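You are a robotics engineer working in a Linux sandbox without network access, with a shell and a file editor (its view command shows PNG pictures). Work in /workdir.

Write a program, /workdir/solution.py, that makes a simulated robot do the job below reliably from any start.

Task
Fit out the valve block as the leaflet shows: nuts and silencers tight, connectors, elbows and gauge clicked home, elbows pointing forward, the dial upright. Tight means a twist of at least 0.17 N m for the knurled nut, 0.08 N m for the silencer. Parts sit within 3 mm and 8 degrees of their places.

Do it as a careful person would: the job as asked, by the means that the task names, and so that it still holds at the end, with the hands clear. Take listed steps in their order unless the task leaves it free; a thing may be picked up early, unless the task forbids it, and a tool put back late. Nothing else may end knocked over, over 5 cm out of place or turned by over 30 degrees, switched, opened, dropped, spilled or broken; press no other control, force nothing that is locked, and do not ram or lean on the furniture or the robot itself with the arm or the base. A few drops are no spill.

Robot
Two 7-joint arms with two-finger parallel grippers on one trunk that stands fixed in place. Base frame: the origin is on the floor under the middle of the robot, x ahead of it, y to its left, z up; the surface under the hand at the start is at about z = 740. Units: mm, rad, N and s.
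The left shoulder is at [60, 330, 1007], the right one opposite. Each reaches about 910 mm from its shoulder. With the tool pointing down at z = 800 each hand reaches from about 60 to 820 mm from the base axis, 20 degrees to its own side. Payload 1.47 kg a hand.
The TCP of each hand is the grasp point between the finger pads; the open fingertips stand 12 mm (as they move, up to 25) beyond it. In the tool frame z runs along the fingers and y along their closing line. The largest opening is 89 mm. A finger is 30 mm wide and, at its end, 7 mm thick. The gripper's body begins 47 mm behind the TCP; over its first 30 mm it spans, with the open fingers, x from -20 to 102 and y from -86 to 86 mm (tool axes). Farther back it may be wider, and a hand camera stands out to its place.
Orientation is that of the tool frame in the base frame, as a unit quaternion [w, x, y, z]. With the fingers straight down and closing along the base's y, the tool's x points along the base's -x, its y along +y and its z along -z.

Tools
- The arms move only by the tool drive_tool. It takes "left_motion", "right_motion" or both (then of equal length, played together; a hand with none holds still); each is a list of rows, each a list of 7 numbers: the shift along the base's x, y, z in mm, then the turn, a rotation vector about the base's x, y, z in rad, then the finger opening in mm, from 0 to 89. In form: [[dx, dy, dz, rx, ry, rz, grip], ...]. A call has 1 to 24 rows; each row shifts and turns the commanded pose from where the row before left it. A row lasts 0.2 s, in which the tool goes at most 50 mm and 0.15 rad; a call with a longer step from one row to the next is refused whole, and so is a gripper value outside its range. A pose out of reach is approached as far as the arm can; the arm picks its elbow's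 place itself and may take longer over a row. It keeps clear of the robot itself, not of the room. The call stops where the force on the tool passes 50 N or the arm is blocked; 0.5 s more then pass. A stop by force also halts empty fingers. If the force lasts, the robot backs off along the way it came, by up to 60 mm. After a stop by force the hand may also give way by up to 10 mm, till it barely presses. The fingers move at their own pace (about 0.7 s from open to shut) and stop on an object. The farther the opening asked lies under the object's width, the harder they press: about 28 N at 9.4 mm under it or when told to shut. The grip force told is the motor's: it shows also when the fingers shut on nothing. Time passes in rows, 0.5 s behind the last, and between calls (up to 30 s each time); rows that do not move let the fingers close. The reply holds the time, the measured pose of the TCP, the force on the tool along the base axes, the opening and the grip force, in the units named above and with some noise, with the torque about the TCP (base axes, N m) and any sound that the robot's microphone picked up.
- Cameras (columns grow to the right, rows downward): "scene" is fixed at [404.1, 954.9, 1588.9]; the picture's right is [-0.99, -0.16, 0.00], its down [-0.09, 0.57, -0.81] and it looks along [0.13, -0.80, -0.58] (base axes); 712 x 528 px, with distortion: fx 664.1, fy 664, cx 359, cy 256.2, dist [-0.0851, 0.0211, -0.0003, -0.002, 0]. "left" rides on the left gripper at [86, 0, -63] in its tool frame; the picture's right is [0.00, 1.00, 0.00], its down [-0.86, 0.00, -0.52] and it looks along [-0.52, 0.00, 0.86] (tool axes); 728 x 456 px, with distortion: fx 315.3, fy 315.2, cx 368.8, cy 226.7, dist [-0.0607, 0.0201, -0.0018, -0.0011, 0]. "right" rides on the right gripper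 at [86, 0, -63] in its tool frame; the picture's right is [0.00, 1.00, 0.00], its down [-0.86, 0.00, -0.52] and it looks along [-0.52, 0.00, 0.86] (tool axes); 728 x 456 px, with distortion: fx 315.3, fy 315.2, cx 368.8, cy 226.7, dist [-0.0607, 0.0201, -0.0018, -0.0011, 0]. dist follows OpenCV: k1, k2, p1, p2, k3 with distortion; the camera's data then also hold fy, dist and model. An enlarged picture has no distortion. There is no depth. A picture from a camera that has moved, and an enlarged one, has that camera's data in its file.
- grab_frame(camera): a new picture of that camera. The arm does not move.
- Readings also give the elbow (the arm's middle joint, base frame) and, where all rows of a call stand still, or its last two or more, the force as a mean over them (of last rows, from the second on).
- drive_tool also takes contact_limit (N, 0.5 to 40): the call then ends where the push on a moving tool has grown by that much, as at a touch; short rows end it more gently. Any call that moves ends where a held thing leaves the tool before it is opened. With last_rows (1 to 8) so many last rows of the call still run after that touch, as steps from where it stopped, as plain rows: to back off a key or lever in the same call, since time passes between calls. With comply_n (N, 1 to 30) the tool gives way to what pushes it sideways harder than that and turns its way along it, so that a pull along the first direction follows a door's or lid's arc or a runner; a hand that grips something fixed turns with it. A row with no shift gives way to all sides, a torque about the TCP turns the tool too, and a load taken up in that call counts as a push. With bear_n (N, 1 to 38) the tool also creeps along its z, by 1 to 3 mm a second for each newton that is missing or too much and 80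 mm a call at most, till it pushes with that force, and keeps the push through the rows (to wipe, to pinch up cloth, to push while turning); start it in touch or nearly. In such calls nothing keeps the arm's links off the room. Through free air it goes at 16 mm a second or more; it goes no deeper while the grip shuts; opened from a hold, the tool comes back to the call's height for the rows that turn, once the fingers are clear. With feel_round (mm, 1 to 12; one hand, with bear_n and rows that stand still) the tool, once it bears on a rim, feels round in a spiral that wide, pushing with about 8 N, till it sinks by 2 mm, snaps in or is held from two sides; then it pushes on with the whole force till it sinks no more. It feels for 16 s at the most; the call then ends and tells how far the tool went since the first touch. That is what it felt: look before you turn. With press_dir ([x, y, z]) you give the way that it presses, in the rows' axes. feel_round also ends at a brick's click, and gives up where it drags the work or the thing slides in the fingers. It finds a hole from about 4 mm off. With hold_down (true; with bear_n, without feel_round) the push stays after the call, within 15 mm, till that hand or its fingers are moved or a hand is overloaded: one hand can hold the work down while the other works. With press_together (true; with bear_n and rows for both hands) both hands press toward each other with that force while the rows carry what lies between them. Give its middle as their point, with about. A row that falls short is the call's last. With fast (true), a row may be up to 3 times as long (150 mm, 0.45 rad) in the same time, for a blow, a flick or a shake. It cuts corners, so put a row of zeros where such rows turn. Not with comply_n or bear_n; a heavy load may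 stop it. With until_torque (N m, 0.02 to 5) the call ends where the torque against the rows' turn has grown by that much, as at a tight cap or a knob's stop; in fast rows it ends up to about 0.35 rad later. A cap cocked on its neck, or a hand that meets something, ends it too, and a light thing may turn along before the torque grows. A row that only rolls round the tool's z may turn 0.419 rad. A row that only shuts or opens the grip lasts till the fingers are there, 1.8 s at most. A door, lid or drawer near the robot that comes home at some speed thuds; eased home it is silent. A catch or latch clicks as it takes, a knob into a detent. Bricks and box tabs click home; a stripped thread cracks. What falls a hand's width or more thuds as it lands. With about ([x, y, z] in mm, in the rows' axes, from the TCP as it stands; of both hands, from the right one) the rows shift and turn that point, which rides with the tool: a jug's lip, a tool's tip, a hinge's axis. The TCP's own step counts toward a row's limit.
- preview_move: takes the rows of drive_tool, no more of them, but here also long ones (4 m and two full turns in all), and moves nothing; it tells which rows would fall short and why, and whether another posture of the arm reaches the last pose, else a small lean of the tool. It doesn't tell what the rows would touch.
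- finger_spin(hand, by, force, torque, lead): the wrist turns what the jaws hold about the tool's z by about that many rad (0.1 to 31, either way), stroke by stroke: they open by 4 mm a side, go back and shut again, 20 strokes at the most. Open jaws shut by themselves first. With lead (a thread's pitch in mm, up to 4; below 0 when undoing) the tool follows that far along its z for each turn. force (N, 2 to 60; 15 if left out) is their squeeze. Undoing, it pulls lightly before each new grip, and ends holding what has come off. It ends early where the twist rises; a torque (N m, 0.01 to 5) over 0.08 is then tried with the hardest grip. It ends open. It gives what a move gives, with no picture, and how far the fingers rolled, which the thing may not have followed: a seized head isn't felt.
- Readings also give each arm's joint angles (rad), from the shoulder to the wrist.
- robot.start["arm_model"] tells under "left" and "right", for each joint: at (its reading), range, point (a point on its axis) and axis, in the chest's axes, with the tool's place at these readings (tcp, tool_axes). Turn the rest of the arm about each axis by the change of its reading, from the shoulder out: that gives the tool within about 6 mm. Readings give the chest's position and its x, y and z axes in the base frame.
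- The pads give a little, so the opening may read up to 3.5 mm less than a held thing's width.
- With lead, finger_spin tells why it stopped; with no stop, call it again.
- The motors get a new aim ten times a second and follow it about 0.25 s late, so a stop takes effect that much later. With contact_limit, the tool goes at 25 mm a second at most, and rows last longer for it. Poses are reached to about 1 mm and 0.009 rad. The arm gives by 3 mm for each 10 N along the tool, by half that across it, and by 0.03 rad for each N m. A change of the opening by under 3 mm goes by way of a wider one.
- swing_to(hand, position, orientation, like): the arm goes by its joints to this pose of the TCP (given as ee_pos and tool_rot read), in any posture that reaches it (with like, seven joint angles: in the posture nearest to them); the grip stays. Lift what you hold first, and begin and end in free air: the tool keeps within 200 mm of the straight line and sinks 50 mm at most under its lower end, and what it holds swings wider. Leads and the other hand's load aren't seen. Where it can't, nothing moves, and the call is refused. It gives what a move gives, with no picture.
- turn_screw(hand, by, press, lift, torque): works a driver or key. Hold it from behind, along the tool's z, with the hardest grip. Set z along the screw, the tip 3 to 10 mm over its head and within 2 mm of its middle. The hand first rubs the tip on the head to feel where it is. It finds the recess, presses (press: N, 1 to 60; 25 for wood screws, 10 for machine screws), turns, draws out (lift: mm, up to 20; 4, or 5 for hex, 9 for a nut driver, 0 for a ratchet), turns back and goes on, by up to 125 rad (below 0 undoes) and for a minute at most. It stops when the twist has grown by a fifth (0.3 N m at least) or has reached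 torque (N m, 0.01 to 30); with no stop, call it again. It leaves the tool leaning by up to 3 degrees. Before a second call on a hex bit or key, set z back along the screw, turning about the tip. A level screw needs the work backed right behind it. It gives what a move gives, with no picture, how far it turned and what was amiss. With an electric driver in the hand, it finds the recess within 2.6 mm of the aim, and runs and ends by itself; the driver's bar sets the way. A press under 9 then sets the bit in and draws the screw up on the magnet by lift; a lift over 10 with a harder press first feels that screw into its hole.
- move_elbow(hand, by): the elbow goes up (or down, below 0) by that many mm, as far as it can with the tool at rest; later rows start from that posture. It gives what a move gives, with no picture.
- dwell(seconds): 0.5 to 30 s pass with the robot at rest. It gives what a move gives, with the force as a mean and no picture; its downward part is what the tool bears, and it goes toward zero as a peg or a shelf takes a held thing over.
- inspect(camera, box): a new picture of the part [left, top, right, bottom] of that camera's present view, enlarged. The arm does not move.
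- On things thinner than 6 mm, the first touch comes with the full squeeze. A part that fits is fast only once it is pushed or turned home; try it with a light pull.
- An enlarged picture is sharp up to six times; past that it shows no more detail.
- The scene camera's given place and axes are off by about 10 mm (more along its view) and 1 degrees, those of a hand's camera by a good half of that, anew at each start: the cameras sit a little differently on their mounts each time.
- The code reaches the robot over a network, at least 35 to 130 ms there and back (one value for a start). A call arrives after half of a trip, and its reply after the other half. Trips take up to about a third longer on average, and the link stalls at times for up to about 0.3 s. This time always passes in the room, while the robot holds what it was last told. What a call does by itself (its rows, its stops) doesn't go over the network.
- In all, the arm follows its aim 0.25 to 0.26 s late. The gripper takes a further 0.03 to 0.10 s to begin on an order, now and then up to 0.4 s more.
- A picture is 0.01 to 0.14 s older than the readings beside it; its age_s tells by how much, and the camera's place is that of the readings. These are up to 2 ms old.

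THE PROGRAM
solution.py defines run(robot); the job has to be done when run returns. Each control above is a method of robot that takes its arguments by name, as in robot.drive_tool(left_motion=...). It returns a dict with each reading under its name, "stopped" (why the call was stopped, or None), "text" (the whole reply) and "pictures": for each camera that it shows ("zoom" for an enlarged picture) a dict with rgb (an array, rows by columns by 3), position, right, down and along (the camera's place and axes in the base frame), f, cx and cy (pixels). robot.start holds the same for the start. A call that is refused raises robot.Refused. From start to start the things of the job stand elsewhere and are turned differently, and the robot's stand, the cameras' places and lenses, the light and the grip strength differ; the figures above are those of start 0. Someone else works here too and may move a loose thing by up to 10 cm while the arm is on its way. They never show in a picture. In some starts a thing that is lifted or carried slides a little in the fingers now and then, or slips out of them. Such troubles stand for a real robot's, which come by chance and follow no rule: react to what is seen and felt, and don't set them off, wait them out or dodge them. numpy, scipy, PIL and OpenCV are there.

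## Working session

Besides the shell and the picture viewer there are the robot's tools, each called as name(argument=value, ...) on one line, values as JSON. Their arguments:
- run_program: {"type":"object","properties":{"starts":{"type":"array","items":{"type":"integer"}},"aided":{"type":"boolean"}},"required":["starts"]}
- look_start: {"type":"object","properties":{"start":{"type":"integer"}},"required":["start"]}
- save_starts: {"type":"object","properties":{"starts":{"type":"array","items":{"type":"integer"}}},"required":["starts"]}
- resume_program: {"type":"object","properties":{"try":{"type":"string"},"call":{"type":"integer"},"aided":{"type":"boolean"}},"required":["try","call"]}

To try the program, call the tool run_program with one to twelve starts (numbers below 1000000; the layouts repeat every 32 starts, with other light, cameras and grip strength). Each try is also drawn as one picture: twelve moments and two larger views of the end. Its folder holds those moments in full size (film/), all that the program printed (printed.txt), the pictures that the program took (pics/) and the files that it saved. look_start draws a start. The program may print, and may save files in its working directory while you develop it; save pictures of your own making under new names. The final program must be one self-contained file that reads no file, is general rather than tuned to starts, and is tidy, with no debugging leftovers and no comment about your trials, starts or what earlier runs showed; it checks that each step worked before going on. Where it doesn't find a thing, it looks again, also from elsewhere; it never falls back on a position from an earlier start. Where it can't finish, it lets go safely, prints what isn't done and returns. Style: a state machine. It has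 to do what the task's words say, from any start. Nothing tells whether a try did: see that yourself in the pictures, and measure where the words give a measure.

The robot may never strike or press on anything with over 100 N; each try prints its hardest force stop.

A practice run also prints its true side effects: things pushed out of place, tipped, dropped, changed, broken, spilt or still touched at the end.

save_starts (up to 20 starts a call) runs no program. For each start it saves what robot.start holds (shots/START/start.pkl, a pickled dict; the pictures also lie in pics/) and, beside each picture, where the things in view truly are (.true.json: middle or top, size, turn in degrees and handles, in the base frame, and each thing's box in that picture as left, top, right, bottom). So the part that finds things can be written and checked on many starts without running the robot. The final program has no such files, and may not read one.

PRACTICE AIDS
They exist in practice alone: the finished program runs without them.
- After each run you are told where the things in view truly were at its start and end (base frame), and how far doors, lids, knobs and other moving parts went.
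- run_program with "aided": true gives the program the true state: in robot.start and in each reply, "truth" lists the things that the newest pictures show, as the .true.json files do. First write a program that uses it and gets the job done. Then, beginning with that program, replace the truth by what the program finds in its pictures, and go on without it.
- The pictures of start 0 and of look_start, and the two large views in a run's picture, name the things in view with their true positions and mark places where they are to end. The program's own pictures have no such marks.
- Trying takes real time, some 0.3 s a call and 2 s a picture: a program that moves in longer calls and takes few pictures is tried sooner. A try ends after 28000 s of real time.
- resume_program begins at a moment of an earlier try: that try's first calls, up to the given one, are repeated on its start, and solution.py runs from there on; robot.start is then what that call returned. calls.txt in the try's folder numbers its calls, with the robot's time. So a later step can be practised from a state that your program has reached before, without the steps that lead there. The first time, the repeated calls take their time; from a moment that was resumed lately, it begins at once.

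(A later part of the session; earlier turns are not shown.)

```bash
cd /workdir; cat src/i_chain.py src/j_room.py src/k_arm.py src/l_find.py
```

```text
# -------------------------------------------------------------------------------- kinematics

# Balls that cover the right arm's links: link, place from the shoulder with all joints at 0, radius.
ARM_BALLS = np.array([(1, 0, 85, 0, 62), (1, 0, 75, 70, 55), (1, 0, 30, 140, 55), (2, 0, 0, 200, 55),
                      (2, 52.5, 5, 293, 62), (3, 52.5, -75, 293, 55), (3, 20, -65, 350, 52),
                      (3, -10, -25, 400, 52), (4, -25, 0, 470, 48), (4, -25, -45, 530, 38),
                      (4, -25, -80, 580, 35), (4, -25, -72, 635, 42), (5, -25, 5, 635, 50),
                      (5, -101, 0, 635, 46), (5, -101, 0, 690, 42)])


class Chain:
    """The seven joints of an arm. Its methods take many postures or poses at a time."""

    def __init__(self, model, chest, side):
        self.limits = np.array(model["range"]) + (0.1, -0.1)
        self.limits[3, 0], self.limits[4] = 0.7, (-1.9, 1.9)
        self.set_joints(unit(np.array(model["axis"])) @ chest[:3, :3].T, apply(chest, model["point"]))
        undo = self.links(-np.array([model["at"]]))[0]
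        tool = frame(Rotation.from_matrix(np.array(model["tool_axes"]).T).as_matrix(), model["tcp"])
        self.tool = undo[6] @ chest @ tool
        self.set_joints(np.einsum("jab,jb->ja", undo[:, :3, :3], self.axes),
                        np.einsum("jab,jb->ja", undo[:, :3, :3], self.points) + undo[:, :3, 3])
        self.shoulder = self.points[1]
        self.ball_places = self.shoulder + ARM_BALLS[:, 1:4] * (1, -side, 1)

    def set_joints(self, axes, points):
        self.axes, self.points = axes, points
        self.twists = np.zeros((7, 4, 4))
        self.twists[:, :3, :3] = np.cross(np.eye(3), axes[:, None])
        self.twists[:, :3, 3] = np.cross(points, axes)

    def links(self, joints):
        """How each link is moved from where it lies with all joints at 0."""
        angles = joints[..., None, None]
        moved = np.eye(4) + np.sin(angles) * self.twists + (1 - np.cos(angles)) * (self.twists @ self.twists)
        for k in range(1, 7):
            moved[:, k] = moved[:, k - 1] @ moved[:, k]
        return moved

    def tool_poses(self, joints):
        return self.links(joints)[:, 6] @ self.tool

    def balls(self, joints):
        moved = self.links(joints)[:, ARM_BALLS[:, 0].astype(int)]
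        return np.einsum("nkab,kb->nka", moved[..., :3, :3], self.ball_places) + moved[..., :3, 3]

    def solve(self, poses, swivel=0.0):
        """Postures for poses of the tool, with the third joint at swivel, and which of them exist."""
        free = [0, 1, 3, 4, 5]
        outward = poses[:, :3, 3] - 200 * poses[:, :3, 2] - self.shoulder
        joints = np.tile([0.0, 0.0, swivel, 2.0, 0.0, 1.0, 0.0], (len(poses), 1))
        joints[:, 0] = np.arctan2(outward[:, 1], outward[:, 0]) * self.axes[0, 2] - swivel
        for _ in range(18):
            links = self.links(joints)
            tools = links[:, 6] @ self.tool
            errors = np.hstack([(poses[:, :3, 3] - tools[:, :3, 3]) / 300, poses[:, :3, 2] - tools[:, :3, 2]])
            links = links[:, free]
            axes = np.einsum("njab,jb->nja", links[..., :3, :3], self.axes[free])
            points = np.einsum("njab,jb->nja", links[..., :3, :3], self.points[free]) + links[..., :3, 3]
            slopes = np.concatenate([np.cross(axes, tools[:, None, :3, 3] - points) / 300,
                                     np.cross(axes, tools[:, None, :3, 2])], 2)
            steps = np.linalg.solve(slopes @ slopes.transpose(0, 2, 1) + 2e-3 * np.eye(5), slopes @ errors[..., None])
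            joints[:, free] += steps[..., 0] / np.maximum(1, np.abs(steps).max(1) / 0.5)
            joints = np.clip(joints, *self.limits.T)
        roll = np.einsum("nab,na->nb", tools[:, :3, :2], poses[:, :3, 0])
        joints[:, 6] = np.arctan2(roll[:, 1], roll[:, 0]) * np.sign(self.axes[6] @ self.tool[:3, 2])
        return joints, (norm(errors) < 0.004) & (np.abs(joints[:, 6]) < self.limits[6, 1])


# --------------------------------------------------------------------------------- obstacles

class Relief:
    """The height of whatever stands on the bench, over a square round a point."""

    def __init__(self, items, centre, radius, cell, floor=BENCH_Z):
        self.cell, self.corner = cell, np.asarray(centre[:2], float) - radius
        size = int(2 * radius / cell) + 1
        self.heights = np.full((size, size), floor, np.float32)
        self.grown = {0: self.heights}
        for shape, pose in items:
            for solid in shape.solids:
                self.add(solid, pose)

    def plus(self, items):
        """A new relief with more things on it."""
        relief = copy.copy(self)
        relief.heights = self.heights.copy()
        relief.grown = {0: relief.heights}
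        for shape, pose in items:
            for solid in shape.solids:
                relief.add(solid, pose)
        return relief

    def add(self, solid, pose):
        cells = (apply(pose, solid.corners)[:, :2] - self.corner) / self.cell
        low = np.maximum(np.floor(cells.min(0)), 0).astype(int)
        high = np.minimum(np.ceil(cells.max(0)) + 1, len(self.heights)).astype(int)
        if (high <= low).any():
            return
        planes = (solid.planes @ inverse(pose)).astype(np.float32)
        xs, ys = (np.float32(self.corner[k] + self.cell * np.arange(low[k], high[k])) for k in (0, 1))
        slack = 0.35 * self.cell * norm(planes[:, :2]) - planes[:, 3]
        rise = np.where(np.abs(planes[:, 2]) < 1e-4, 1e-4, planes[:, 2])
        levels = (slack - planes[:, 0] * xs[:, None, None] - planes[:, 1] * ys[:, None]) / rise
        top, bottom = levels[..., rise > 0].min(2), levels[..., rise < 0].max(2)
        patch = self.heights[low[0]:high[0], low[1]:high[1]]
        np.maximum(patch, np.where(top >= bottom, top, -999), out=patch)

    def at(self, points, margin=0):
        """The greatest height within a margin to the side of each point."""
        if margin not in self.grown:
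            reach = np.arange(-int(margin / self.cell), int(margin / self.cell) + 1) * self.cell
            kernel = (np.hypot(*np.meshgrid(reach, reach)) <= margin + 0.01).astype(np.uint8)
            self.grown[margin] = cv2.dilate(self.heights, kernel)
        cells = np.clip((points[..., :2] - self.corner) / self.cell + 0.5, 0, len(self.heights) - 1).astype(np.int32)
        return self.grown[margin][cells[..., 0], cells[..., 1]]

    def clears(self, points, margin, over):
        """For rows of points: whether all of a row stand clear of the relief."""
        return (points[..., 2] - self.at(points, margin)).min(-1) >= over


def spread_out(poses, points):
    """The same points at each of many poses."""
    return np.float32(points) @ np.float32(poses[:, :3, :3]).transpose(0, 2, 1) + np.float32(poses[:, None, :3, 3])


def distance_to(items, points):
    """About how far points, in an array of any shape, lie from the nearest of some items."""
    flat = points.reshape(-1, 3)
    return np.min([shape.distances(apply(inverse(pose), flat)).min(0) for shape, pose in items], 0).reshape(
        points.shape[:-1])


# ---------------------------------------------------------------------------------- the arms

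MIDDLE_OF_REACH = (570, -140)       # the search for the block begins round this point of the base frame


class Setback(Exception):
    """A step did not work out, and the state machine has to take stock."""


class Arm:
    """One arm: what it last reported, what it was last told, and its plain moves."""

    def __init__(self, robot, hand):
        self.robot, self.hand = robot, hand
        self.side = 1 if hand == "left" else -1
        self.lens, self.tint = robot.start["pictures"][hand], None
        self.base, self.heard = HERE, ""
        self.note(robot.start)
        self.aim, self.grip = self.pose, WIDEST
        self.set_stand(inverse(shift(*MIDDLE_OF_REACH, BLOCK_OVER_FLOOR)), HERE)

    def set_stand(self, base, mount):
        """base: the robot's base frame. mount: where the camera sits, seen from where it is said to sit."""
        change, start = base @ inverse(self.base), self.robot.start
        self.base, self.mount, self.pose, self.aim = base, mount, change @ self.pose, change @ self.aim
        chest = frame(np.array(start["chest axes"]).T, start["chest position"])
        self.chain = Chain(start["arm_model"][self.hand], base @ chest, self.side)

    def note(self, reply):
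        """Takes in a reply. Gives why the call was stopped, or None."""
        w, x, y, z = reply[self.hand + "_tool_rot"]
        self.pose = self.base @ frame(Rotation.from_quat([x, y, z, w]).as_matrix(), reply[self.hand + "_ee_pos"])
        self.joints = np.array(reply[self.hand + "_joint angles"])
        self.opening = reply[self.hand + "_width"]
        self.force = np.array(reply[self.hand + "_contact_force"])
        self.torque = np.array(reply[self.hand + "_ft_torque"])
        self.heard += " ".join(re.findall(r"heard: .*", reply.get("text", "")))
        return reply.get("stopped")

    def rows(self, steps, **options):
        """Plays rows of a shift and a turn, with the grip as last set."""
        motion = [[*(np.reshape(step, (2, 3)) @ self.base[:3, :3]).ravel().tolist(), float(self.grip)] for step in steps]
        stopped = self.note(self.robot.drive_tool(**{self.hand + "_motion": motion}, **options))
        if stopped or "bear_n" in options:
            self.aim = self.pose
        else:
            for step in steps:
                self.aim = nudge(self.aim, np.asarray(step, float), self.aim[:3, 3])
        return stopped

    def rest(self, count, **options):
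        return self.rows(np.zeros((count, 6)), **options)

        self.grip = min(opening, WIDEST)
        return self.rest(1)

    def drive(self, pose, stride, **options):
        """Goes straight to a pose in rows no longer than stride."""
        way = np.concatenate([pose[:3, 3] - self.aim[:3, 3], turn_of(pose @ inverse(self.aim))])
        count = int(max(norm(way[:3]) / stride, norm(way[3:]) / 0.1)) + 1
        for done in range(0, count, 24):
            stopped = self.rows([way / count] * min(24, count - done), **options)
            if stopped:
                return stopped
        return None

    def swing(self, pose, joints):
        told = inverse(self.base) @ pose
        x, y, z, w = Rotation.from_matrix(told[:3, :3]).as_quat().tolist()
        try:
            stopped = self.note(self.robot.swing_to(hand=self.hand, position=told[:3, 3].tolist(),
                                                    orientation=[w, x, y, z], like=joints.tolist()))
        except self.robot.Refused as refusal:
            raise Setback(f"the {self.hand} arm cannot go there: {refusal}") from refusal
        self.aim = self.pose if stopped else pose
        if stopped:
            raise Setback(f"the {self.hand} arm was stopped: {stopped}")

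    def picture(self, target, span):
        """An enlarged picture, about span mm high, round a point."""
        size = np.array(self.lens["rgb"].shape[1::-1])
        seen = apply(inverse(self.pose @ CAMERA_IN_TOOL @ self.mount), target)
        half = size * np.clip(span * self.lens["f"] / seen[2] / size[1], 1 / 6, 1) / 2
        middle = np.clip(seen[:2] / seen[2] * self.lens["f"] + (self.lens["cx"], self.lens["cy"]), half, size - half)
        reply = self.robot.inspect(camera=self.hand, box=[*(middle - half).tolist(), *(middle + half).tolist()])
        return View(reply["pictures"]["zoom"], self)

    def first_picture(self):
        """The start picture, rid of its distortion."""
        f, cx, cy = (self.lens[key] for key in ("f", "cx", "cy"))
        matrix = np.array([[f, 0, cx], [0, f, cy], [0, 0, 1]], float)
        rgb = cv2.undistort(self.lens["rgb"], matrix, np.array(self.lens.get("dist", np.zeros(5)), float))
        return View({**self.lens, "rgb": rgb}, self)


# ------------------------------------------------------------------------- finding the parts

CHANCE = np.random.default_rng(0)
ANY_TURNS = Rotation.from_quat(CHANCE.normal(size=(2500, 4))).as_matrix()
LEVEL_SPREAD = (3, 3, 0.5, 0.002, 0.002, 0.15)
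FREE_SPREAD = (3, 3, 3, 0.15, 0.15, 0.15)


def coverage(kind, turns, centres, evidence):
    """For many placings of a part: the area by which it explains the views better, and the area in sight."""
    points, colours, areas = kind.looks
    turns, centres = np.float32(turns), np.float32(centres)
    gains, in_sight = np.zeros((2, len(turns)))
    for seen in evidence:
        sides = (np.einsum("nab,na->nb", turns, np.float32(seen.view.eye) - centres) @ kind.SIDES.T).argmax(1)
        pixels, shown = seen.locate((points[sides] - kind.heart) @ turns.transpose(0, 2, 1) + centres[:, None])
        gains += areas[sides] * (seen.gain(colours[sides], pixels) * shown).mean(1)
        in_sight += areas[sides] * shown.mean(1)
    return gains, in_sight


def agreement(kind, pose, evidence):
    """How well a part at a pose explains the views, from -1 to 1. None where too little of it is in sight."""
    gains, in_sight = coverage(kind, pose[None, :3, :3], apply(pose, kind.heart)[None], evidence)
    return gains[0] / in_sight[0] if in_sight[0] > 0.55 * kind.looks[2].mean() else None


def depth_below(kind, turns):
    """How far a part reaches down from its heart."""
    return -((kind.tips - kind.heart) @ turns[:, 2].T).min(0)


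def climb(kind, turns, centres, evidence, ground=None):
    """The best poses that a random search reaches from given placings. On a ground, they only slide and spin."""
    def settle(turns, centres):
        lowest = depth_below(kind, turns)
        if ground is None:
            centres[:, 2] = np.maximum(centres[:, 2], BENCH_Z - 0.5 + lowest)
        else:
            level = ground.at(centres)
            in_hole = (turns[:, 2, 2] > 0.9) & (level > RACK_TOP - 1)
            centres[:, 2] = level + np.where(in_hole, kind.heart[2], lowest)
        return coverage(kind, turns, centres, evidence)[0]

    tries = 20
    runners, free, steps = (30, np.ones(6), (3.5, 3, 2.5, 2, 1.5, 1.2, 0.8)) if ground is None else \
        (10, np.array([1, 1, 0, 0, 0, 1]), (3.5, 2.5, 1.6, 1.0))
    best = np.argsort(-settle(turns, centres))[:runners]
    for step in steps:
        moves = CHANCE.normal(size=(len(best), tries, 6)) * step * free
        moves[:, 0] = 0
        turns = Rotation.from_rotvec(moves[..., 3:].reshape(-1, 3) / 16).as_matrix() @ np.repeat(turns[best], tries, 0)
        centres = (centres[best, None] + moves[..., :3]).reshape(-1, 3)
        scores = settle(turns, centres)
        best = scores.reshape(-1, tries).argmax(1) + np.arange(0, len(scores), tries)
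    return [frame(turns[k], centres[k] - turns[k] @ kind.heart) for k in best[np.argsort(-scores[best])]]


def difference(kind, pose, other):
    """How far the part at one pose is shifted and turned from the part at another, symmetry aside."""
    apart = norm(apply(pose, kind.shape.centre) - apply(other, kind.shape.centre))
    between = inverse(other) @ pose
    tilt = math.acos(np.clip(between[2, 2], -1, 1))
    spin = wrap(heading((align(between[:3, 2], Z) @ between)[:3, 0]), kind.period) if kind.period else 0.0
    return apart, math.hypot(tilt, spin)


@dataclass(eq=False)
class Part:
    kind: Kind
    pose: np.ndarray
    level: bool = True          # it rests on a level face
    agreement: float = 1.0
    support: float = 1.0
    seat: object = None         # where it is fitted

    @property
    def heart(self):
        return apply(self.pose, self.kind.heart)

    @property
    def item(self):
        return self.kind.shape, self.pose

    @property
    def merit(self):
        return 0.6 * self.agreement + self.support + (0.07 if self.kind.holes else 0.2) * self.level

    @property
    def likely(self):
        return self.agreement > 0.12 and self.support > 0.5 and 0.6 * self.agreement + self.support > 0.8


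def sharpen(kind, pose, level, evidence, blockers):
    """The part that a rough pose leads to, made exact by its edges."""
    views = [seen.view for seen in evidence[:4]]
    fit = fit_edges(kind.shape, pose, views, (2, 1.3, 0.8, 0.5), LEVEL_SPREAD if level else FREE_SPREAD, 160, blockers)
    return Part(kind, fit.pose, level, agreement(kind, fit.pose, evidence) or -1.0, fit.support)


def find_at(kind, spot, evidence, ground, blockers, known=None):
    """The part that suits the views best near a spot. known: what was found there before."""
    def placings(turns, reach):
        centres = spot + CHANCE.uniform(-reach, reach, (len(turns), 3)) * kind.shape.radius
        centres[:, 2] = ground.at(centres) + depth_below(kind, turns) + CHANCE.uniform(0, 6, len(turns))
        return turns, centres

    def convincing():
        return finds and max(find.merit for find in finds) > 1.3

    finds = [sharpen(kind, known.pose, known.level, evidence, blockers)] if known else []
    if not convincing():
        yaws = Rotation.from_rotvec(np.arange(500)[:, None] * Z * 2.4).as_matrix()
        turns = np.vstack([yaws @ rest[:3, :3] for rest in (UPRIGHT, *kind.rests)])
        finds.append(sharpen(kind, climb(kind, *placings(turns, 0.3), evidence[:3], ground)[0], True, evidence, blockers))
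    if not convincing():
        poses = [find.pose for find in finds]
        for pose in climb(kind, *placings(ANY_TURNS, 0.2), evidence[:3]):
            if len(poses) < len(finds) + 3 and all(difference(kind, pose, other)[1] > 0.3 for other in poses[len(finds):]):
                poses.append(pose)
        finds += [sharpen(kind, pose, False, evidence, blockers) for pose in poses]
    return max(finds, key=lambda find: find.merit)


def hints(kind, evidence, spots):
    """How strongly the views show the kind's colours, unexplained, over each of a grid of spots."""
    width = 0.2 * kind.looks[2].mean() ** 0.5 / norm(spots[1, 0, :2] - spots[0, 0, :2])
    layers = []
    for share in (0.5, 0.9):
        above = np.float32(spots + share * np.ptp(kind.tips @ kind.rests[0][2, :3]) * Z)
        gains, counts = np.zeros((2, *spots.shape[:2]), np.float32)
        for seen in evidence:
            pixels, shown = seen.locate(above)
            gains += shown * np.max([seen.gain(PALETTE.index(colour), pixels) for colour in kind.colours], 0)
            counts += shown
        layers.append(cv2.GaussianBlur(np.where(counts > 0, gains / np.maximum(counts, 1), -0.5), (0, 0), width))
    return np.max(layers, 0)


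def best_views(evidence, point, count):
    """The views that show a point, the closest and steepest first."""
    around = np.float32(point + 12 * np.vstack([np.eye(3), -np.eye(3)[:2]]))
    shares = [seen.locate(around)[1].mean() for seen in evidence]
    order = sorted(range(len(evidence)), key=lambda k: -shares[k] ** 2 * evidence[k].view.scale_at(point)
                   * unit(evidence[k].view.eye - point)[2])
    return [evidence[k] for k in order[:count] if shares[k] > 0.5]


def find_all(kind, evidence, spots, ground, blockers, tries):
    """The parts of a kind that the views show over some spots and that are not yet known, the best first."""
    strengths, finds = hints(kind, evidence, spots), []
    for _ in range(tries):
        cell = np.unravel_index(strengths.argmax(), strengths.shape)
        if strengths[cell] < 0.1:
            break
        near = best_views(evidence, spots[cell] + 12 * Z, 5)
        strengths[norm((spots - spots[cell])[..., :2]) < kind.shape.radius] = -1
        if near:
            find = find_at(kind, spots[cell], near, ground, blockers)
            if find.likely and all(norm(find.heart - other.heart) > 14 for other in finds):
                finds.append(find)
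                strengths[norm((spots - find.heart)[..., :2]) < kind.shape.radius] = -1
    return sorted(finds, key=lambda find: -find.merit)
```

```bash
cd /workdir; cat src/l_world.py src/m_pilot.py src/n_plan.py; cat src/xs.py src/xlog.py solution.py tmp/lib.py tmp/ed.py
```

```text
# --------------------------------------------------------------------------- what stands where

class World:
    """What is known of the bench: the furnishings, and the parts that are not in a hand."""

    def __init__(self):
        self.leaflet, self.trays, self.ground, self.bare = None, {}, None, None
        self.parts = []
        self.overview_key, self.overview_relief = None, None

    def tall(self):
        """What the arms must keep away from. Till the leaflet is found, it may stand anywhere behind the block."""
        leaflets = [self.leaflet] if self.leaflet is not None else [shift(110, y, BENCH_Z) for y in (-120, 300)]
        return [(ROOM, HERE)] + [(LEAFLET, pose) for pose in leaflets]

    def furnishings(self):
        trays = [(TRAYS[colour], pose) for colour, pose in self.trays.items()]
        return [(BENCH, HERE), (FIXTURE, HERE), (BYSTANDERS, HERE)] + self.tall() + trays

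    def items(self, without=()):
        return self.furnishings() + [part.item for part in self.parts if part not in without]

    def loose(self, kind=None):
        return [part for part in self.parts if part.seat is None and kind in (None, part.kind)]

    def overview(self):
        """A coarse relief for moves through the air. It allows for a loose part at any place."""
        fitted = [part.item for part in self.parts if part.seat]
        if self.overview_key != len(fitted):
            self.overview_key = len(fitted)
            self.overview_relief = Relief([(FIXTURE, HERE), (BYSTANDERS, HERE)] + fitted, (0, 0), 640, 6.0, BENCH_Z + 56)
        return self.overview_relief

    def lay_out(self, views):
        """Finds the leaflet and the trays."""
        leaflet = find_leaflet(views)
        self.leaflet = self.leaflet if leaflet is None else leaflet
        for colour in TRAYS:
            pose = find_tray(views, colour)
            if pose is not None:
                self.trays[colour] = pose
        self.ground = Relief([(FIXTURE, HERE)] + [(TRAYS[colour], pose) for colour, pose in self.trays.items()],
                             (0, 60), 500, 2.0)
        self.bare = Relief(self.furnishings()[1:], (0, 50), 600, 1.5)

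    def relief(self, without=()):
        """A fine relief for work close to things."""
        return self.bare.plus(part.item for part in self.parts if part not in without)

    def update(self, views, centre, radius, target=None, held=()):
        """Brings the loose parts round a point up to date. A target is measured anew, and given back if still there."""
        fixed = self.items(without=self.loose())
        evidence = [Evidence(view, fixed) for view in views]
        scores = {part: agreement(part.kind, part.pose, best_views(evidence, part.heart, 3))
                  for part in self.loose() if part is not target and norm(part.heart - centre) < radius + 80}
        self.parts = [part for part in self.parts if part is not target and (scores.get(part) or 1) > 0.05]
        confirmed = [part for part in self.loose() if scores.get(part)]
        self.paint(evidence, [part for part in self.loose() if part in scores])
        if target:
            near = best_views(evidence, target.heart, 3)
            again = near and find_at(target.kind, target.heart, near, self.ground, self.items(), target)
            target = again if again and again.likely else None
            if target:
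                self.parts.append(target)
                confirmed.append(target)
                self.paint(evidence, [target])
        spots = self.spots(centre, radius)
        for kind in KINDS.values():
            self.add_finds(kind, evidence, spots, confirmed, kind.count - sum(part.kind is kind for part in held))
        return target

    def spots(self, centre, radius):
        """A grid of points on the ground round a point."""
        xs, ys = (np.arange(max(middle - radius, low), min(middle + radius, high), 3.0)
                  for middle, low, high in zip(centre, (-272, -402), (340, 560)))
        spots = level_grid(xs, ys, 0)
        spots[..., 2] = self.ground.at(spots)
        return spots

    def add_finds(self, kind, evidence, spots, confirmed, count):
        """Adds the parts that the views newly show. One too many means that a part out of sight was moved here."""
        room = count - sum(part.kind is kind and bool(part.seat or part in confirmed) for part in self.parts)
        finds = find_all(kind, evidence, spots, self.ground, self.items(), room + 2)[:room] if room > 0 else []
        for find in finds:
            if sum(part.kind is kind for part in self.parts) >= count:
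                unseen = [part for part in self.loose(kind) if part not in confirmed and part not in finds]
                self.parts.remove(min(unseen, key=lambda part: norm(part.heart - find.heart)))
            self.parts.append(find)
        self.paint(evidence, finds)

    @staticmethod
    def paint(evidence, parts):
        for seen in evidence if parts else ():
            seen.paint([part.item for part in parts])


# ---------------------------------------------------------------------------- getting around

TRAVEL_Z = BENCH_Z + 165
SWIVELS = (0.0, 0.35, -0.35, 0.7)
HAND_BALLS = np.array([(0, 0, -20, 65), (0, 0, -120, 60), (85, 0, -80, 35)])


def viewing_poses(target, distances):
    """Poses of the tool, from all sides, at which its camera has a point in view."""
    poses = []
    for yaw, lean in itertools.product(np.arange(12) * math.pi / 6 - 0.15, (0, 0.27, 0.54)):
        tool = turn(yaw * Z) @ turn(lean * Y) @ DOWN
        camera = tool @ CAMERA_IN_TOOL
        for below, distance in itertools.product((-0.25, 0, 0.25), distances):
            line = camera[:3, :3] @ (0, math.sin(below), math.cos(below))
            poses.append(shift(*(target - distance * line - camera[:3, 3])) @ tool)
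    return np.array(poses)


def robot_balls(arm, joints):
    """Centres and radii of balls that cover an arm and its hand, for many postures."""
    centres = np.hstack([arm.chain.balls(joints), spread_out(arm.chain.tool_poses(joints), HAND_BALLS[:, :3])])
    return centres, np.concatenate([ARM_BALLS[:, 4], HAND_BALLS[:, 3]])


class Pilot:
    """Takes the arms from place to place without touching anything. One works while the other is parked."""

    def __init__(self, robot, world):
        self.world = world
        self.arms = [Arm(robot, "right"), Arm(robot, "left")]

    def other(self, arm):
        return self.arms[arm is self.arms[0]]

    @staticmethod
    def parking_pose(arm):
        return shift(*(arm.chain.shoulder + (210, 20 + 50 * arm.side, 75))) @ turn(0.8 * arm.side * Z) @ DOWN

    def parked(self):
        return {arm: arm.chain.solve(self.parking_pose(arm)[None])[0] for arm in self.arms}

    def arm_room(self, arm, joints):
        """How far the arm stays from the wall, the leaflet, what is on the bench, its camera and the parked arm."""
        centres, radii = robot_balls(arm, joints)
        links, sizes = centres[:, :-3], radii[:-3]
        room = np.minimum(distance_to(self.world.tall(), links), links[..., 2] + 8 - self.world.overview().at(links, 48))
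        own = norm(links[:, :12] - centres[:, -1:]) - sizes[:12] - radii[-1]
        others, other_sizes = robot_balls(self.other(arm), self.parked[self.other(arm)])
        apart = norm(centres[:, 6::2, None] - others[:, 7::2]) - radii[6::2, None] - other_sizes[7::2] - 15
        return np.min([(room - sizes).min(1), own.min(1), apart.min((1, 2))], 0)

    def postures(self, arm, poses):
        """Postures for poses of the tool, and which of them the arm can take clear of the room."""
        joints, found = np.zeros((len(poses), 7)), np.zeros(len(poses), bool)
        open_cases = np.flatnonzero(norm(poses[:, :3, 3] - 290 * poses[:, :3, 2] - arm.chain.shoulder) < 760)
        for swivel in SWIVELS:
            if len(open_cases):
                joints[open_cases], reached = arm.chain.solve(poses[open_cases], swivel)
                found[open_cases] = reached & (self.arm_room(arm, joints[open_cases]) > 14)
                open_cases = open_cases[reached & ~found[open_cases]]
        return joints, found

    def free_air(self, poses, opening, load=None):
        """How much room the hand and the points of its load have to spare, at each of some poses."""
        points = hand_points(round(opening))
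        points = spread_out(poses, points if load is None else np.vstack([points, load]))
        return np.minimum(points[..., 2] - self.world.overview().at(points, 12) - 12,
                          distance_to(self.world.tall(), points) - 6).min(1)

    def way_is_free(self, arm, start, end, load):
        """Whether a move by the joints has room to spare, or at least loses none that it began with."""
        joints = np.linspace(start, end, int(np.abs(end - start).max() / 0.04) + 3)
        room = np.minimum(self.arm_room(arm, joints) - 8, self.free_air(arm.chain.tool_poses(joints), arm.opening, load))
        return room[1:].min() > min(0, room[0] - 1) and room[-1] > 0

    def above(self, arm, pose, heights, load=None, opening=None):
        """A pose in free air over another, as (pose, joints), or None. It leans where the arm is too short."""
        inward = unit(np.cross(Z, arm.chain.shoulder - pose[:3, 3]))
        poses = np.array([nudge(pose, np.r_[height * Z, lean * inward], pose[:3, 3])
                          for lean in (0, 0.06, 0.13, 0.22, 0.33) for height in heights])
        poses = poses[self.free_air(poses, arm.opening if opening is None else opening, load) > 2]
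        joints, found = self.postures(arm, poses)
        return (poses[found][0], joints[found][0]) if found.any() else None

    def route(self, arm, pose, joints, load):
        """The stops of a free way to a pose, or None."""
        hubs = np.array([shift(*(arm.chain.shoulder + (300, -100 * arm.side, 0))) @ turn(1.57 * arm.side * k * Z) @ DOWN
                         for k in (1, 2, 3)])
        up, down = (self.above(arm, end, [max(TRAVEL_Z - end[2, 3], 40)], load) for end in (arm.pose, pose))
        stops = [stop for stop in ((arm.pose, arm.joints), up, *zip(hubs, self.postures(arm, hubs)[0]), down,
                                   (pose, joints)) if stop]
        ways = {0: []}
        for _ in range(4):
            for start, end in itertools.product(list(ways), range(len(stops) - 1, 0, -1)):
                if end not in ways and self.way_is_free(arm, stops[start][1], stops[end][1], load):
                    ways[end] = ways[start] + [stops[end]]
                    if end == len(stops) - 1:
                        return ways[end]
        return None

    def travel(self, arm, pose, load=None):
        """Brings the tool from free air to a pose in free air."""
        self.park(self.other(arm))
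        self.follow_route(arm, pose, load)

    def follow_route(self, arm, pose, load=None):
        joints, found = self.postures(arm, pose[None])
        stops = self.route(arm, pose, joints[0], load) if found[0] else None
        if stops is None:
            raise Setback(f"no free way for the {arm.hand} arm")
        for stop in stops:
            arm.swing(*stop)

    def park(self, arm):
        if norm((arm.aim - self.parking_pose(arm))[:3, 3]) > 10:
            self.follow_route(arm, self.parking_pose(arm))

    def glide(self, arm, pose, within=9.0):
        """A short, exact move by the joints, repeated until the tool stands within a tolerance."""
        joints, found = self.postures(arm, pose[None])
        if not found[0] or np.abs(joints[0] - arm.joints).max() > 1.3:
            raise Setback(f"the {arm.hand} arm does not reach")
        for _ in range(4):
            arm.swing(pose, joints[0])
            if norm((arm.pose - pose)[:2, 3]) < within:
                break

    def look(self, arm, target, span, distances, cost):
        """A picture of a point from the reachable place that costs least. None if there is none."""
        poses = viewing_poses(target, distances)
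        poses = poses[np.argsort(cost(poses @ CAMERA_IN_TOOL))[:150]]
        poses = poses[self.free_air(poses, arm.opening) > 2]
        joints, found = self.postures(arm, poses)
        costs = cost(poses @ CAMERA_IN_TOOL) + 0.1 * norm(joints - arm.joints)
        for k in sorted(np.flatnonzero(found), key=costs.__getitem__)[:3]:
            try:
                self.travel(arm, poses[k])
            except Setback:
                continue
            return arm.picture(target, span)
        return None


# ---------------------------------------------------------------------------- planning a move

TILTS = np.radians(np.arange(-165, 181, 15))
GAPS = ((6.0, 4.5, 0.0), (4.0, 3.0, 0.25), (2.5, 1.5, 0.7))     # of each pad from the part and from others, and the cost
STEEPEST = math.radians(62)
STAGING_SPOTS = ([(RACK_X, y, RACK_TOP) for y in (22, -22, 67, -67, 112, -117)]
                 + [(x, y, BENCH_Z) for x in (-225, -88) for y in (0, 60, -60, 120, -120)])


class Grips:
    """All ways to grip a kind of part: the tool's poses in the part's frame, and the pads' distances."""

    def __init__(self, kind):
        rows = []
        for rank, hold in enumerate(kind.holds):
            for tilt, depth, side in itertools.product(TILTS, hold.depths, (0, 5, -5, 10, -10)):
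                in_pad = turn(tilt * Y) @ shift(side, 0, depth - fingertip(hold.width))
                tools = [shift(*hold.middle) @ tool @ in_pad for tool in hold.turns]
                if kind.shape.distances(apply(tools[0], pad_points(hold.width + 1.5))).min() > 0:
                    cost = 0.003 * side ** 2 + 0.07 * (hold.depths[0] - depth) + 0.15 * rank
                    rows += [(tool, hold.width, cost) for tool in tools]
        self.tools, self.widths, self.costs = map(np.array, zip(*rows))
        self.axial = self.tools[:, 2, 2] < -0.999


grips_of = functools.lru_cache(None)(Grips)


@dataclass
class Move:
    """A plan to take a part and set it down."""
    arm: Arm
    grip: int               # its place in the kind's Grips
    gaps: tuple             # of each pad from the part, before taking it and after letting it go
    goal: np.ndarray        # the part's pose in the end
    purpose: str            # "fit", "hole" or "ground"


def lean_costs(tools):
    """What it costs that tools are not upright; infinite where they cannot come straight down round a part."""
    lean, askew = np.arccos(np.clip(-tools[..., 2, 2], -1, 1)), np.abs(tools[..., 2, 1])
    return np.where((lean < STEEPEST) & (askew < 0.42), lean + lean ** 4 + 4 * askew ** 2 + askew, np.inf)


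def finger_gaps(tools, widths, relief, own=None):
    """For poses of the tool: the row of GAPS with which the hand has room to open, or -1. own: the part's relief."""
    rows = np.full(len(tools), -1)
    for width in np.unique(widths):
        left = np.flatnonzero(widths == width)
        left = left[relief.clears(spread_out(tools[left], pad_points(width)), 1.5, 1.0)]
        for row, (gap, margin, _) in enumerate(GAPS):
            pads = spread_out(tools[left], pad_points(width + 2 * gap))
            free = relief.clears(pads, margin, 1.0)
            if own:
                free &= own.clears(pads, 1.0, 0.5)
            free[free] = relief.clears(spread_out(tools[left[free]], body_points(width + 2 * gap)), 7.5, 5)
            rows[left[free]], left = row, left[~free]
    return rows


def spun(pose, yaws):
    """A pose, turned by each of some angles about the upright line through its origin."""
    return [nudge(pose, np.r_[0, 0, 0, yaw * Z], pose[:3, 3]) for yaw in yaws]


class Planner:
    """Chooses the arm, the grip and the place for the next move of a part."""

    def __init__(self, world, pilot):
        self.world, self.pilot = world, pilot

    def gaps_at(self, part, chosen, relief):
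        grips = grips_of(part.kind)
        own = Relief([part.item], part.heart, 70, 1.0, -999)
        return finger_gaps(part.pose @ grips.tools[chosen], grips.widths[chosen], relief, own)

    def reaches(self, arm, tools, hover):
        """At which poses the arm can work, and stand some way above."""
        joints, found = self.pilot.postures(arm, tools)
        if hover and found.any():
            found[found] = self.pilot.postures(arm, raised(tools[found], hover))[1]
        return joints, found

    def picks(self, part, allowed, relief):
        """The ways to take a part with some of its grips, as rows of arm, grip, row of GAPS and cost."""
        grips = grips_of(part.kind)
        costs = grips.costs + lean_costs(part.pose @ grips.tools)
        chosen = np.flatnonzero(allowed & np.isfinite(costs))
        gaps = self.gaps_at(part, chosen, relief)
        chosen, gaps = chosen[gaps >= 0], gaps[gaps >= 0]
        costs = costs[chosen] + np.array(GAPS)[gaps, 2]
        rows = []
        for index, arm in enumerate(self.pilot.arms):
            for batch in np.array_split(np.argsort(costs), len(costs) // 250 + 1):
                joints, found = self.reaches(arm, part.pose @ grips.tools[chosen[batch]], 30)
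                effort = 0.02 * norm(joints - arm.joints) + 0.3 * (np.abs(joints[:, 6]) > 2.7)
                rows += np.column_stack([np.full(len(batch), index), chosen[batch], gaps[batch],
                                         costs[batch] + effort])[found].tolist()
                if sum(row[0] == index for row in rows) > 150:
                    break
        return np.reshape(rows, (-1, 4))

    def best_move(self, part, picks, goals, goal_costs, hover, purpose, relief):
        """The cheapest pairing of a pick with a goal that the hand has room and reach for, or None."""
        grips = grips_of(part.kind)
        arms, chosen, gaps = picks[:, :3].astype(int).T
        tools = np.reshape(goals, (1, -1, 4, 4)) @ grips.tools[chosen, None]
        costs = picks[:, 3:] + goal_costs + lean_costs(tools) + np.where(np.abs(tools[..., 2, 1]) < 0.1, 0, np.inf)
        order = np.argsort(costs, None)[:min(np.isfinite(costs).sum(), 6000)]
        for batch in np.array_split(order, len(order) // 300 + 1):
            pick, goal = np.unravel_index(batch, costs.shape)
            rows = finger_gaps(tools[pick, goal], grips.widths[chosen[pick]], relief)
            totals = np.where(rows < 0, np.inf, costs[pick, goal] + 0.5 * np.array(GAPS)[rows, 2])
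            for index, arm in enumerate(self.pilot.arms):
                mine = np.flatnonzero((arms[pick] == index) & (rows >= 0))
                joints, found = self.reaches(arm, tools[pick[mine], goal[mine]], hover)
                totals[mine] += np.where(found, 0.06 * np.abs(joints[:, 6]) + 0.3 * (np.abs(joints[:, 6]) > 2.7), np.inf)
            if np.isfinite(totals).any():
                best = totals.argmin()
                return Move(self.pilot.arms[arms[pick[best]]], chosen[pick[best]],
                            (GAPS[gaps[pick[best]]][0], GAPS[rows[best]][0]), goals[goal[best]], purpose)
        return None

    def to_seat(self, part, seat, relief, lean=0.0):
        """A move straight to the seat, with the fingers along the part's axis. A lean lengthens the arm's reach."""
        kind = part.kind
        picks = self.picks(part, grips_of(kind).axial, relief)
        yaws = np.arange(0, 6.28, kind.period or math.pi / 12)
        goals = [nudge(goal, np.r_[0, 0, 0, 0, -lean, 0], goal[:3, 3] + seat.entry / 2 * Z) for goal in spun(seat.pose, yaws)]
        return self.best_move(part, picks, goals, 0.0, seat.entry + 5, "fit", relief)

    def free_spots(self, part, spots, relief):
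        """Those of some spots that have room for a part and the fingers, with their costs."""
        around = np.vstack([rod(part.kind.shape.radius * share + 14, 0, 0)[:24] for share in (0, 0.5, 1)] + [np.zeros(3)])
        return [(np.array(spot), 0.02 * k + 0.3 * (spot[2] < RACK_TOP)) for k, spot in enumerate(spots)
                if relief.at(around + spot, 7.5).max() < spot[2] + 1.5 and norm((part.pose[:3, 3] - spot)[:2]) > 10]

    def to_staging(self, part, picks, relief, rests, in_hole=False):
        """A move to a free spot, where the part is to stand or lie in one of some ways."""
        kind = part.kind
        holes = [(RACK_X, y, RACK_TOP) for radius in kind.holes for y, bore in RACK_HOLES if bore == radius]
        goals, costs = [], []
        for spot, cost in self.free_spots(part, holes if in_hole else STAGING_SPOTS, relief)[:4]:
            for rest in rests:
                offset = np.zeros(3) if in_hole else apply(rest, kind.heart) - depth_below(kind, rest[None, :3, :3]) * Z
                for short in (0, 2, 4) if in_hole else (0,):
                    goals += [pose @ shift(*(short * Z - offset)) @ rest
                              for pose in spun(shift(*spot), np.arange(12) * math.pi / 6)]
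                    costs += [cost + 0.06 * short] * 12
        return self.best_move(part, picks, goals, np.array(costs), 30, "hole" if in_hole else "ground", relief)

    def set_aside(self, part, relief):
        """A move to where the part stands upright and free; failing that, to where it can be turned further."""
        kind = part.kind
        picks = self.picks(part, True, relief)
        lying = [*ON_SIDES, ON_BACK] if kind.name != "gauge" else [turn(0.88 * Y), turn(0.88 * X), UPSIDE_DOWN]
        return self.to_staging(part, picks, relief, [UPRIGHT], bool(kind.holes)) or self.to_staging(part, picks, relief, lying)

    def plan(self, part, seat):
        """The next move that brings a part nearer to a seat, or None."""
        relief = self.world.relief(without=[part])
        move = self.to_seat(part, seat, relief)
        if not move and part.pose[2, 2] > 0.99 and part.pose[2, 3] > RACK_TOP - 2:
            move = self.to_seat(part, seat, relief, 0.025) or self.to_seat(part, seat, relief, 0.05)
        return move or self.set_aside(part, relief)


exec(open('/workdir/tmp/lib.py').read())
exec(open('/workdir/src/xlog.py').read())
ROOM=Shape([Solid(box((-900,600),(-500,-405),(-30,900)),None),Solid(box((-680,-560),(-410,-385),(340,470)),None)])
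LEAF=Shape([Solid([(x,y,z) for y in (-300,900) for x,z in ((100,-30),(260,270),(500,270),(500,-30))],None)])
LOW=Shape([Solid(box((-280,300),(-405,800),(-30,45)),None)])
class W0:
    fixture=shift(570,-140,770)
    def tall(s): return [(ROOM,s.fixture),(LEAF,s.fixture)]
    def overview(s): return Relief([(LOW,s.fixture)],s.fixture[:3,3],700,8.,740)
def run(robot):
    w=W0(); p=Pilot(robot,w); rec=[]
    fits=[sight_fixture(a.first_picture(),w.fixture,200) for a in p.arms.values()]
    w.fixture=max((f for f in fits if f),key=lambda f:f.support).pose
    w.fixture=shift(*w.fixture[:2,3],770)@turn(heading(w.fixture[:3,0])*Z)
    print([f and (f.pose[:3,3],f.support) for f in fits])
    def keep(v,tag):
        print(tag,v and (apply(inverse(w.fixture),v.eye),v.pose[:3,2],v.focal,v.size),time.process_time())
        if v: rec.append(dict(tag=tag,hand=v.hand,opening=v.opening,pic=dict(rgb=v.rgb,f=v.focal,cx=v.middle[0],cy=v.middle[1],position=v.told[:3,3],right=v.told[:3,0],down=v.told[:3,1],along=v.told[:3,2])))
    for hand,ys,cy in (('right',(-290,-100),-20),('left',(100,300),60)):
        a=p.arms[hand]; side=1 if hand=='left' else -1
        for yaw,lean in ((0,0.5),(1.57,0.0),(3.14,0.3),(4.6,0.3)):
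            tg=apply(w.fixture,(-65,cy,0)); want=turn(side*yaw*Z)@turn((0.54-lean)*Y)@DOWN@CAMERA_IN_TOOL
            keep(p.look(a,tg,280,(260,),lambda c:3*norm(turn_of(c@inverse(want)))+2*norm(np.cross(c[:,:3,2],unit(tg-c[:,:3,3])))),'cal')
        for k,y in enumerate(ys):
            for x in (-170,-30,110)[::1-2*k]:
                tg=apply(w.fixture,(x,y,-30))
                keep(p.look(a,tg,330,(300,),lambda c:3*norm(unit(c[:,:3,3]-tg)-Z)+np.abs(c[:,0,0])+2*norm(np.cross(c[:,:3,2],unit(tg-c[:,:3,3])))),'survey')
    pickle.dump((w.fixture,rec),open('survey.pkl','wb'))
_log=open('log.txt','w')
def print(*a):
    _log.write(' '.join(str(x) for x in a)+'\n'); _log.flush()
exec(open('/workdir/src/xs.py').read())

_run=run
def run(robot): _run(robot)
import os; os.environ['OMP_NUM_THREADS']='1'
import glob,pickle,sys,time,json
for _f in sorted(glob.glob('/workdir/src/[a-w]_*.py')): exec(compile(open(_f).read(),_f,'exec'))
sys.path.insert(0,'/workdir')
from mont import mont
np.set_printoptions(suppress=True,precision=2,linewidth=170)
if 'colour_drop' not in globals():
    def colour_drop(view,profile,colours): return 1.0
def undist(c):
    if 'dist' not in c: return c
    K=np.array([[c['f'],0,c['cx']],[0,c['fy'],c['cy']],[0,0,1]]); K2=K.copy(); K2[1,1]=c['f']
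    return {**c,'rgb':cv2.undistort(c['rgb'],K,np.array(c['dist']),None,K2)}
def draw(v,items,gamma=0.7,count=300,in_hand=False,im=None):
    if im is None: im=(255*(v.rgb/255.)**gamma).astype('u1')
    for shape,pose in items:
        P,_,_=outline(v,shape,pose,count,in_hand=in_hand)
        for p in v.project(P): cv2.circle(im,(int(round(p[0]*16)),int(round(p[1]*16))),10,(0,255,0),-1,cv2.LINE_AA,4)
    return im
class NoRobot:
    def __init__(s,n): s.start=pickle.load(open(f'/workdir/shots/{n}/start.pkl','rb'))
def load(n):
    F,M,rec=pickle.load(open(f'/workdir/data/{n}.pkl','rb')); rob=NoRobot(n)
    arms={h:Arm(rob,h) for h in M}
    for h,a in arms.items(): a.set_stand(inverse(F),M[h]); a.opening=89
    vs=[View({**r['pic'],'rgb':cv2.imdecode(r['pic']['rgb'],1)},arms[r['hand']]) for r in rec]
    for a in arms.values(): a.tint=camera_tint([v for v in vs if v.arm is a])
    for v in vs: v.settle()
    return F,vs,[r['tag'] for r in rec]
def save_world(w,f): pickle.dump((w.leaflet,w.trays,[(p.kind.name,p.pose,p.level) for p in w.parts]),open(f,'wb'))
def load_world(n):
    w=World(); w.leaflet,w.trays,ps=pickle.load(open(f'/workdir/tmp/found{n}.pkl','rb')); w.parts=[Part(KINDS[a],p,l) for a,p,l in ps]
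    w.ground=Relief([(FIXTURE,HERE)]+[(TRAYS[c],p) for c,p in w.trays.items()],(0,60),500,2.0); w.bare=Relief(w.furnishings()[1:],(0,50),600,1.5); return w
def truth(n):
    T={}
    for c in ('scene','left','right'):
        for t in json.load(open(f'/workdir/shots/{n}/pics/000_{c}.true.json'))['things']: T[(t['name'],tuple(t['centre']))]=t
    return list(T.values())
def mosaic(vs,z=-30,xs=np.arange(-300,380,1.),ys=np.arange(-450,560,1.)):
    G=level_grid(xs[::-1],ys[::-1],z); best=np.full(G.shape[:2],-1.); out=np.zeros(G.shape,'u1')
    for v in vs:
        w=unit(v.eye-G)[...,2]*(v.sample(v.clear,G)>0)-0.01; m=w>best; best[m]=w[m]; out[m]=v.sample(v.rgb,G)[m]
    return out
def sub(f,*pairs):
    f='/workdir/'+f; s=open(f).read()
    for a,b in pairs:
        assert a in s,(f,a)
        s=s.replace(a,b)
    open(f,'w').write(s)
def cut(f,a,b,new):
    f='/workdir/'+f; s=open(f).read(); i=s.index(a); j=len(s) if b is None else s.index(b,i)
    open(f,'w').write(s[:i]+new+s[j:])
```

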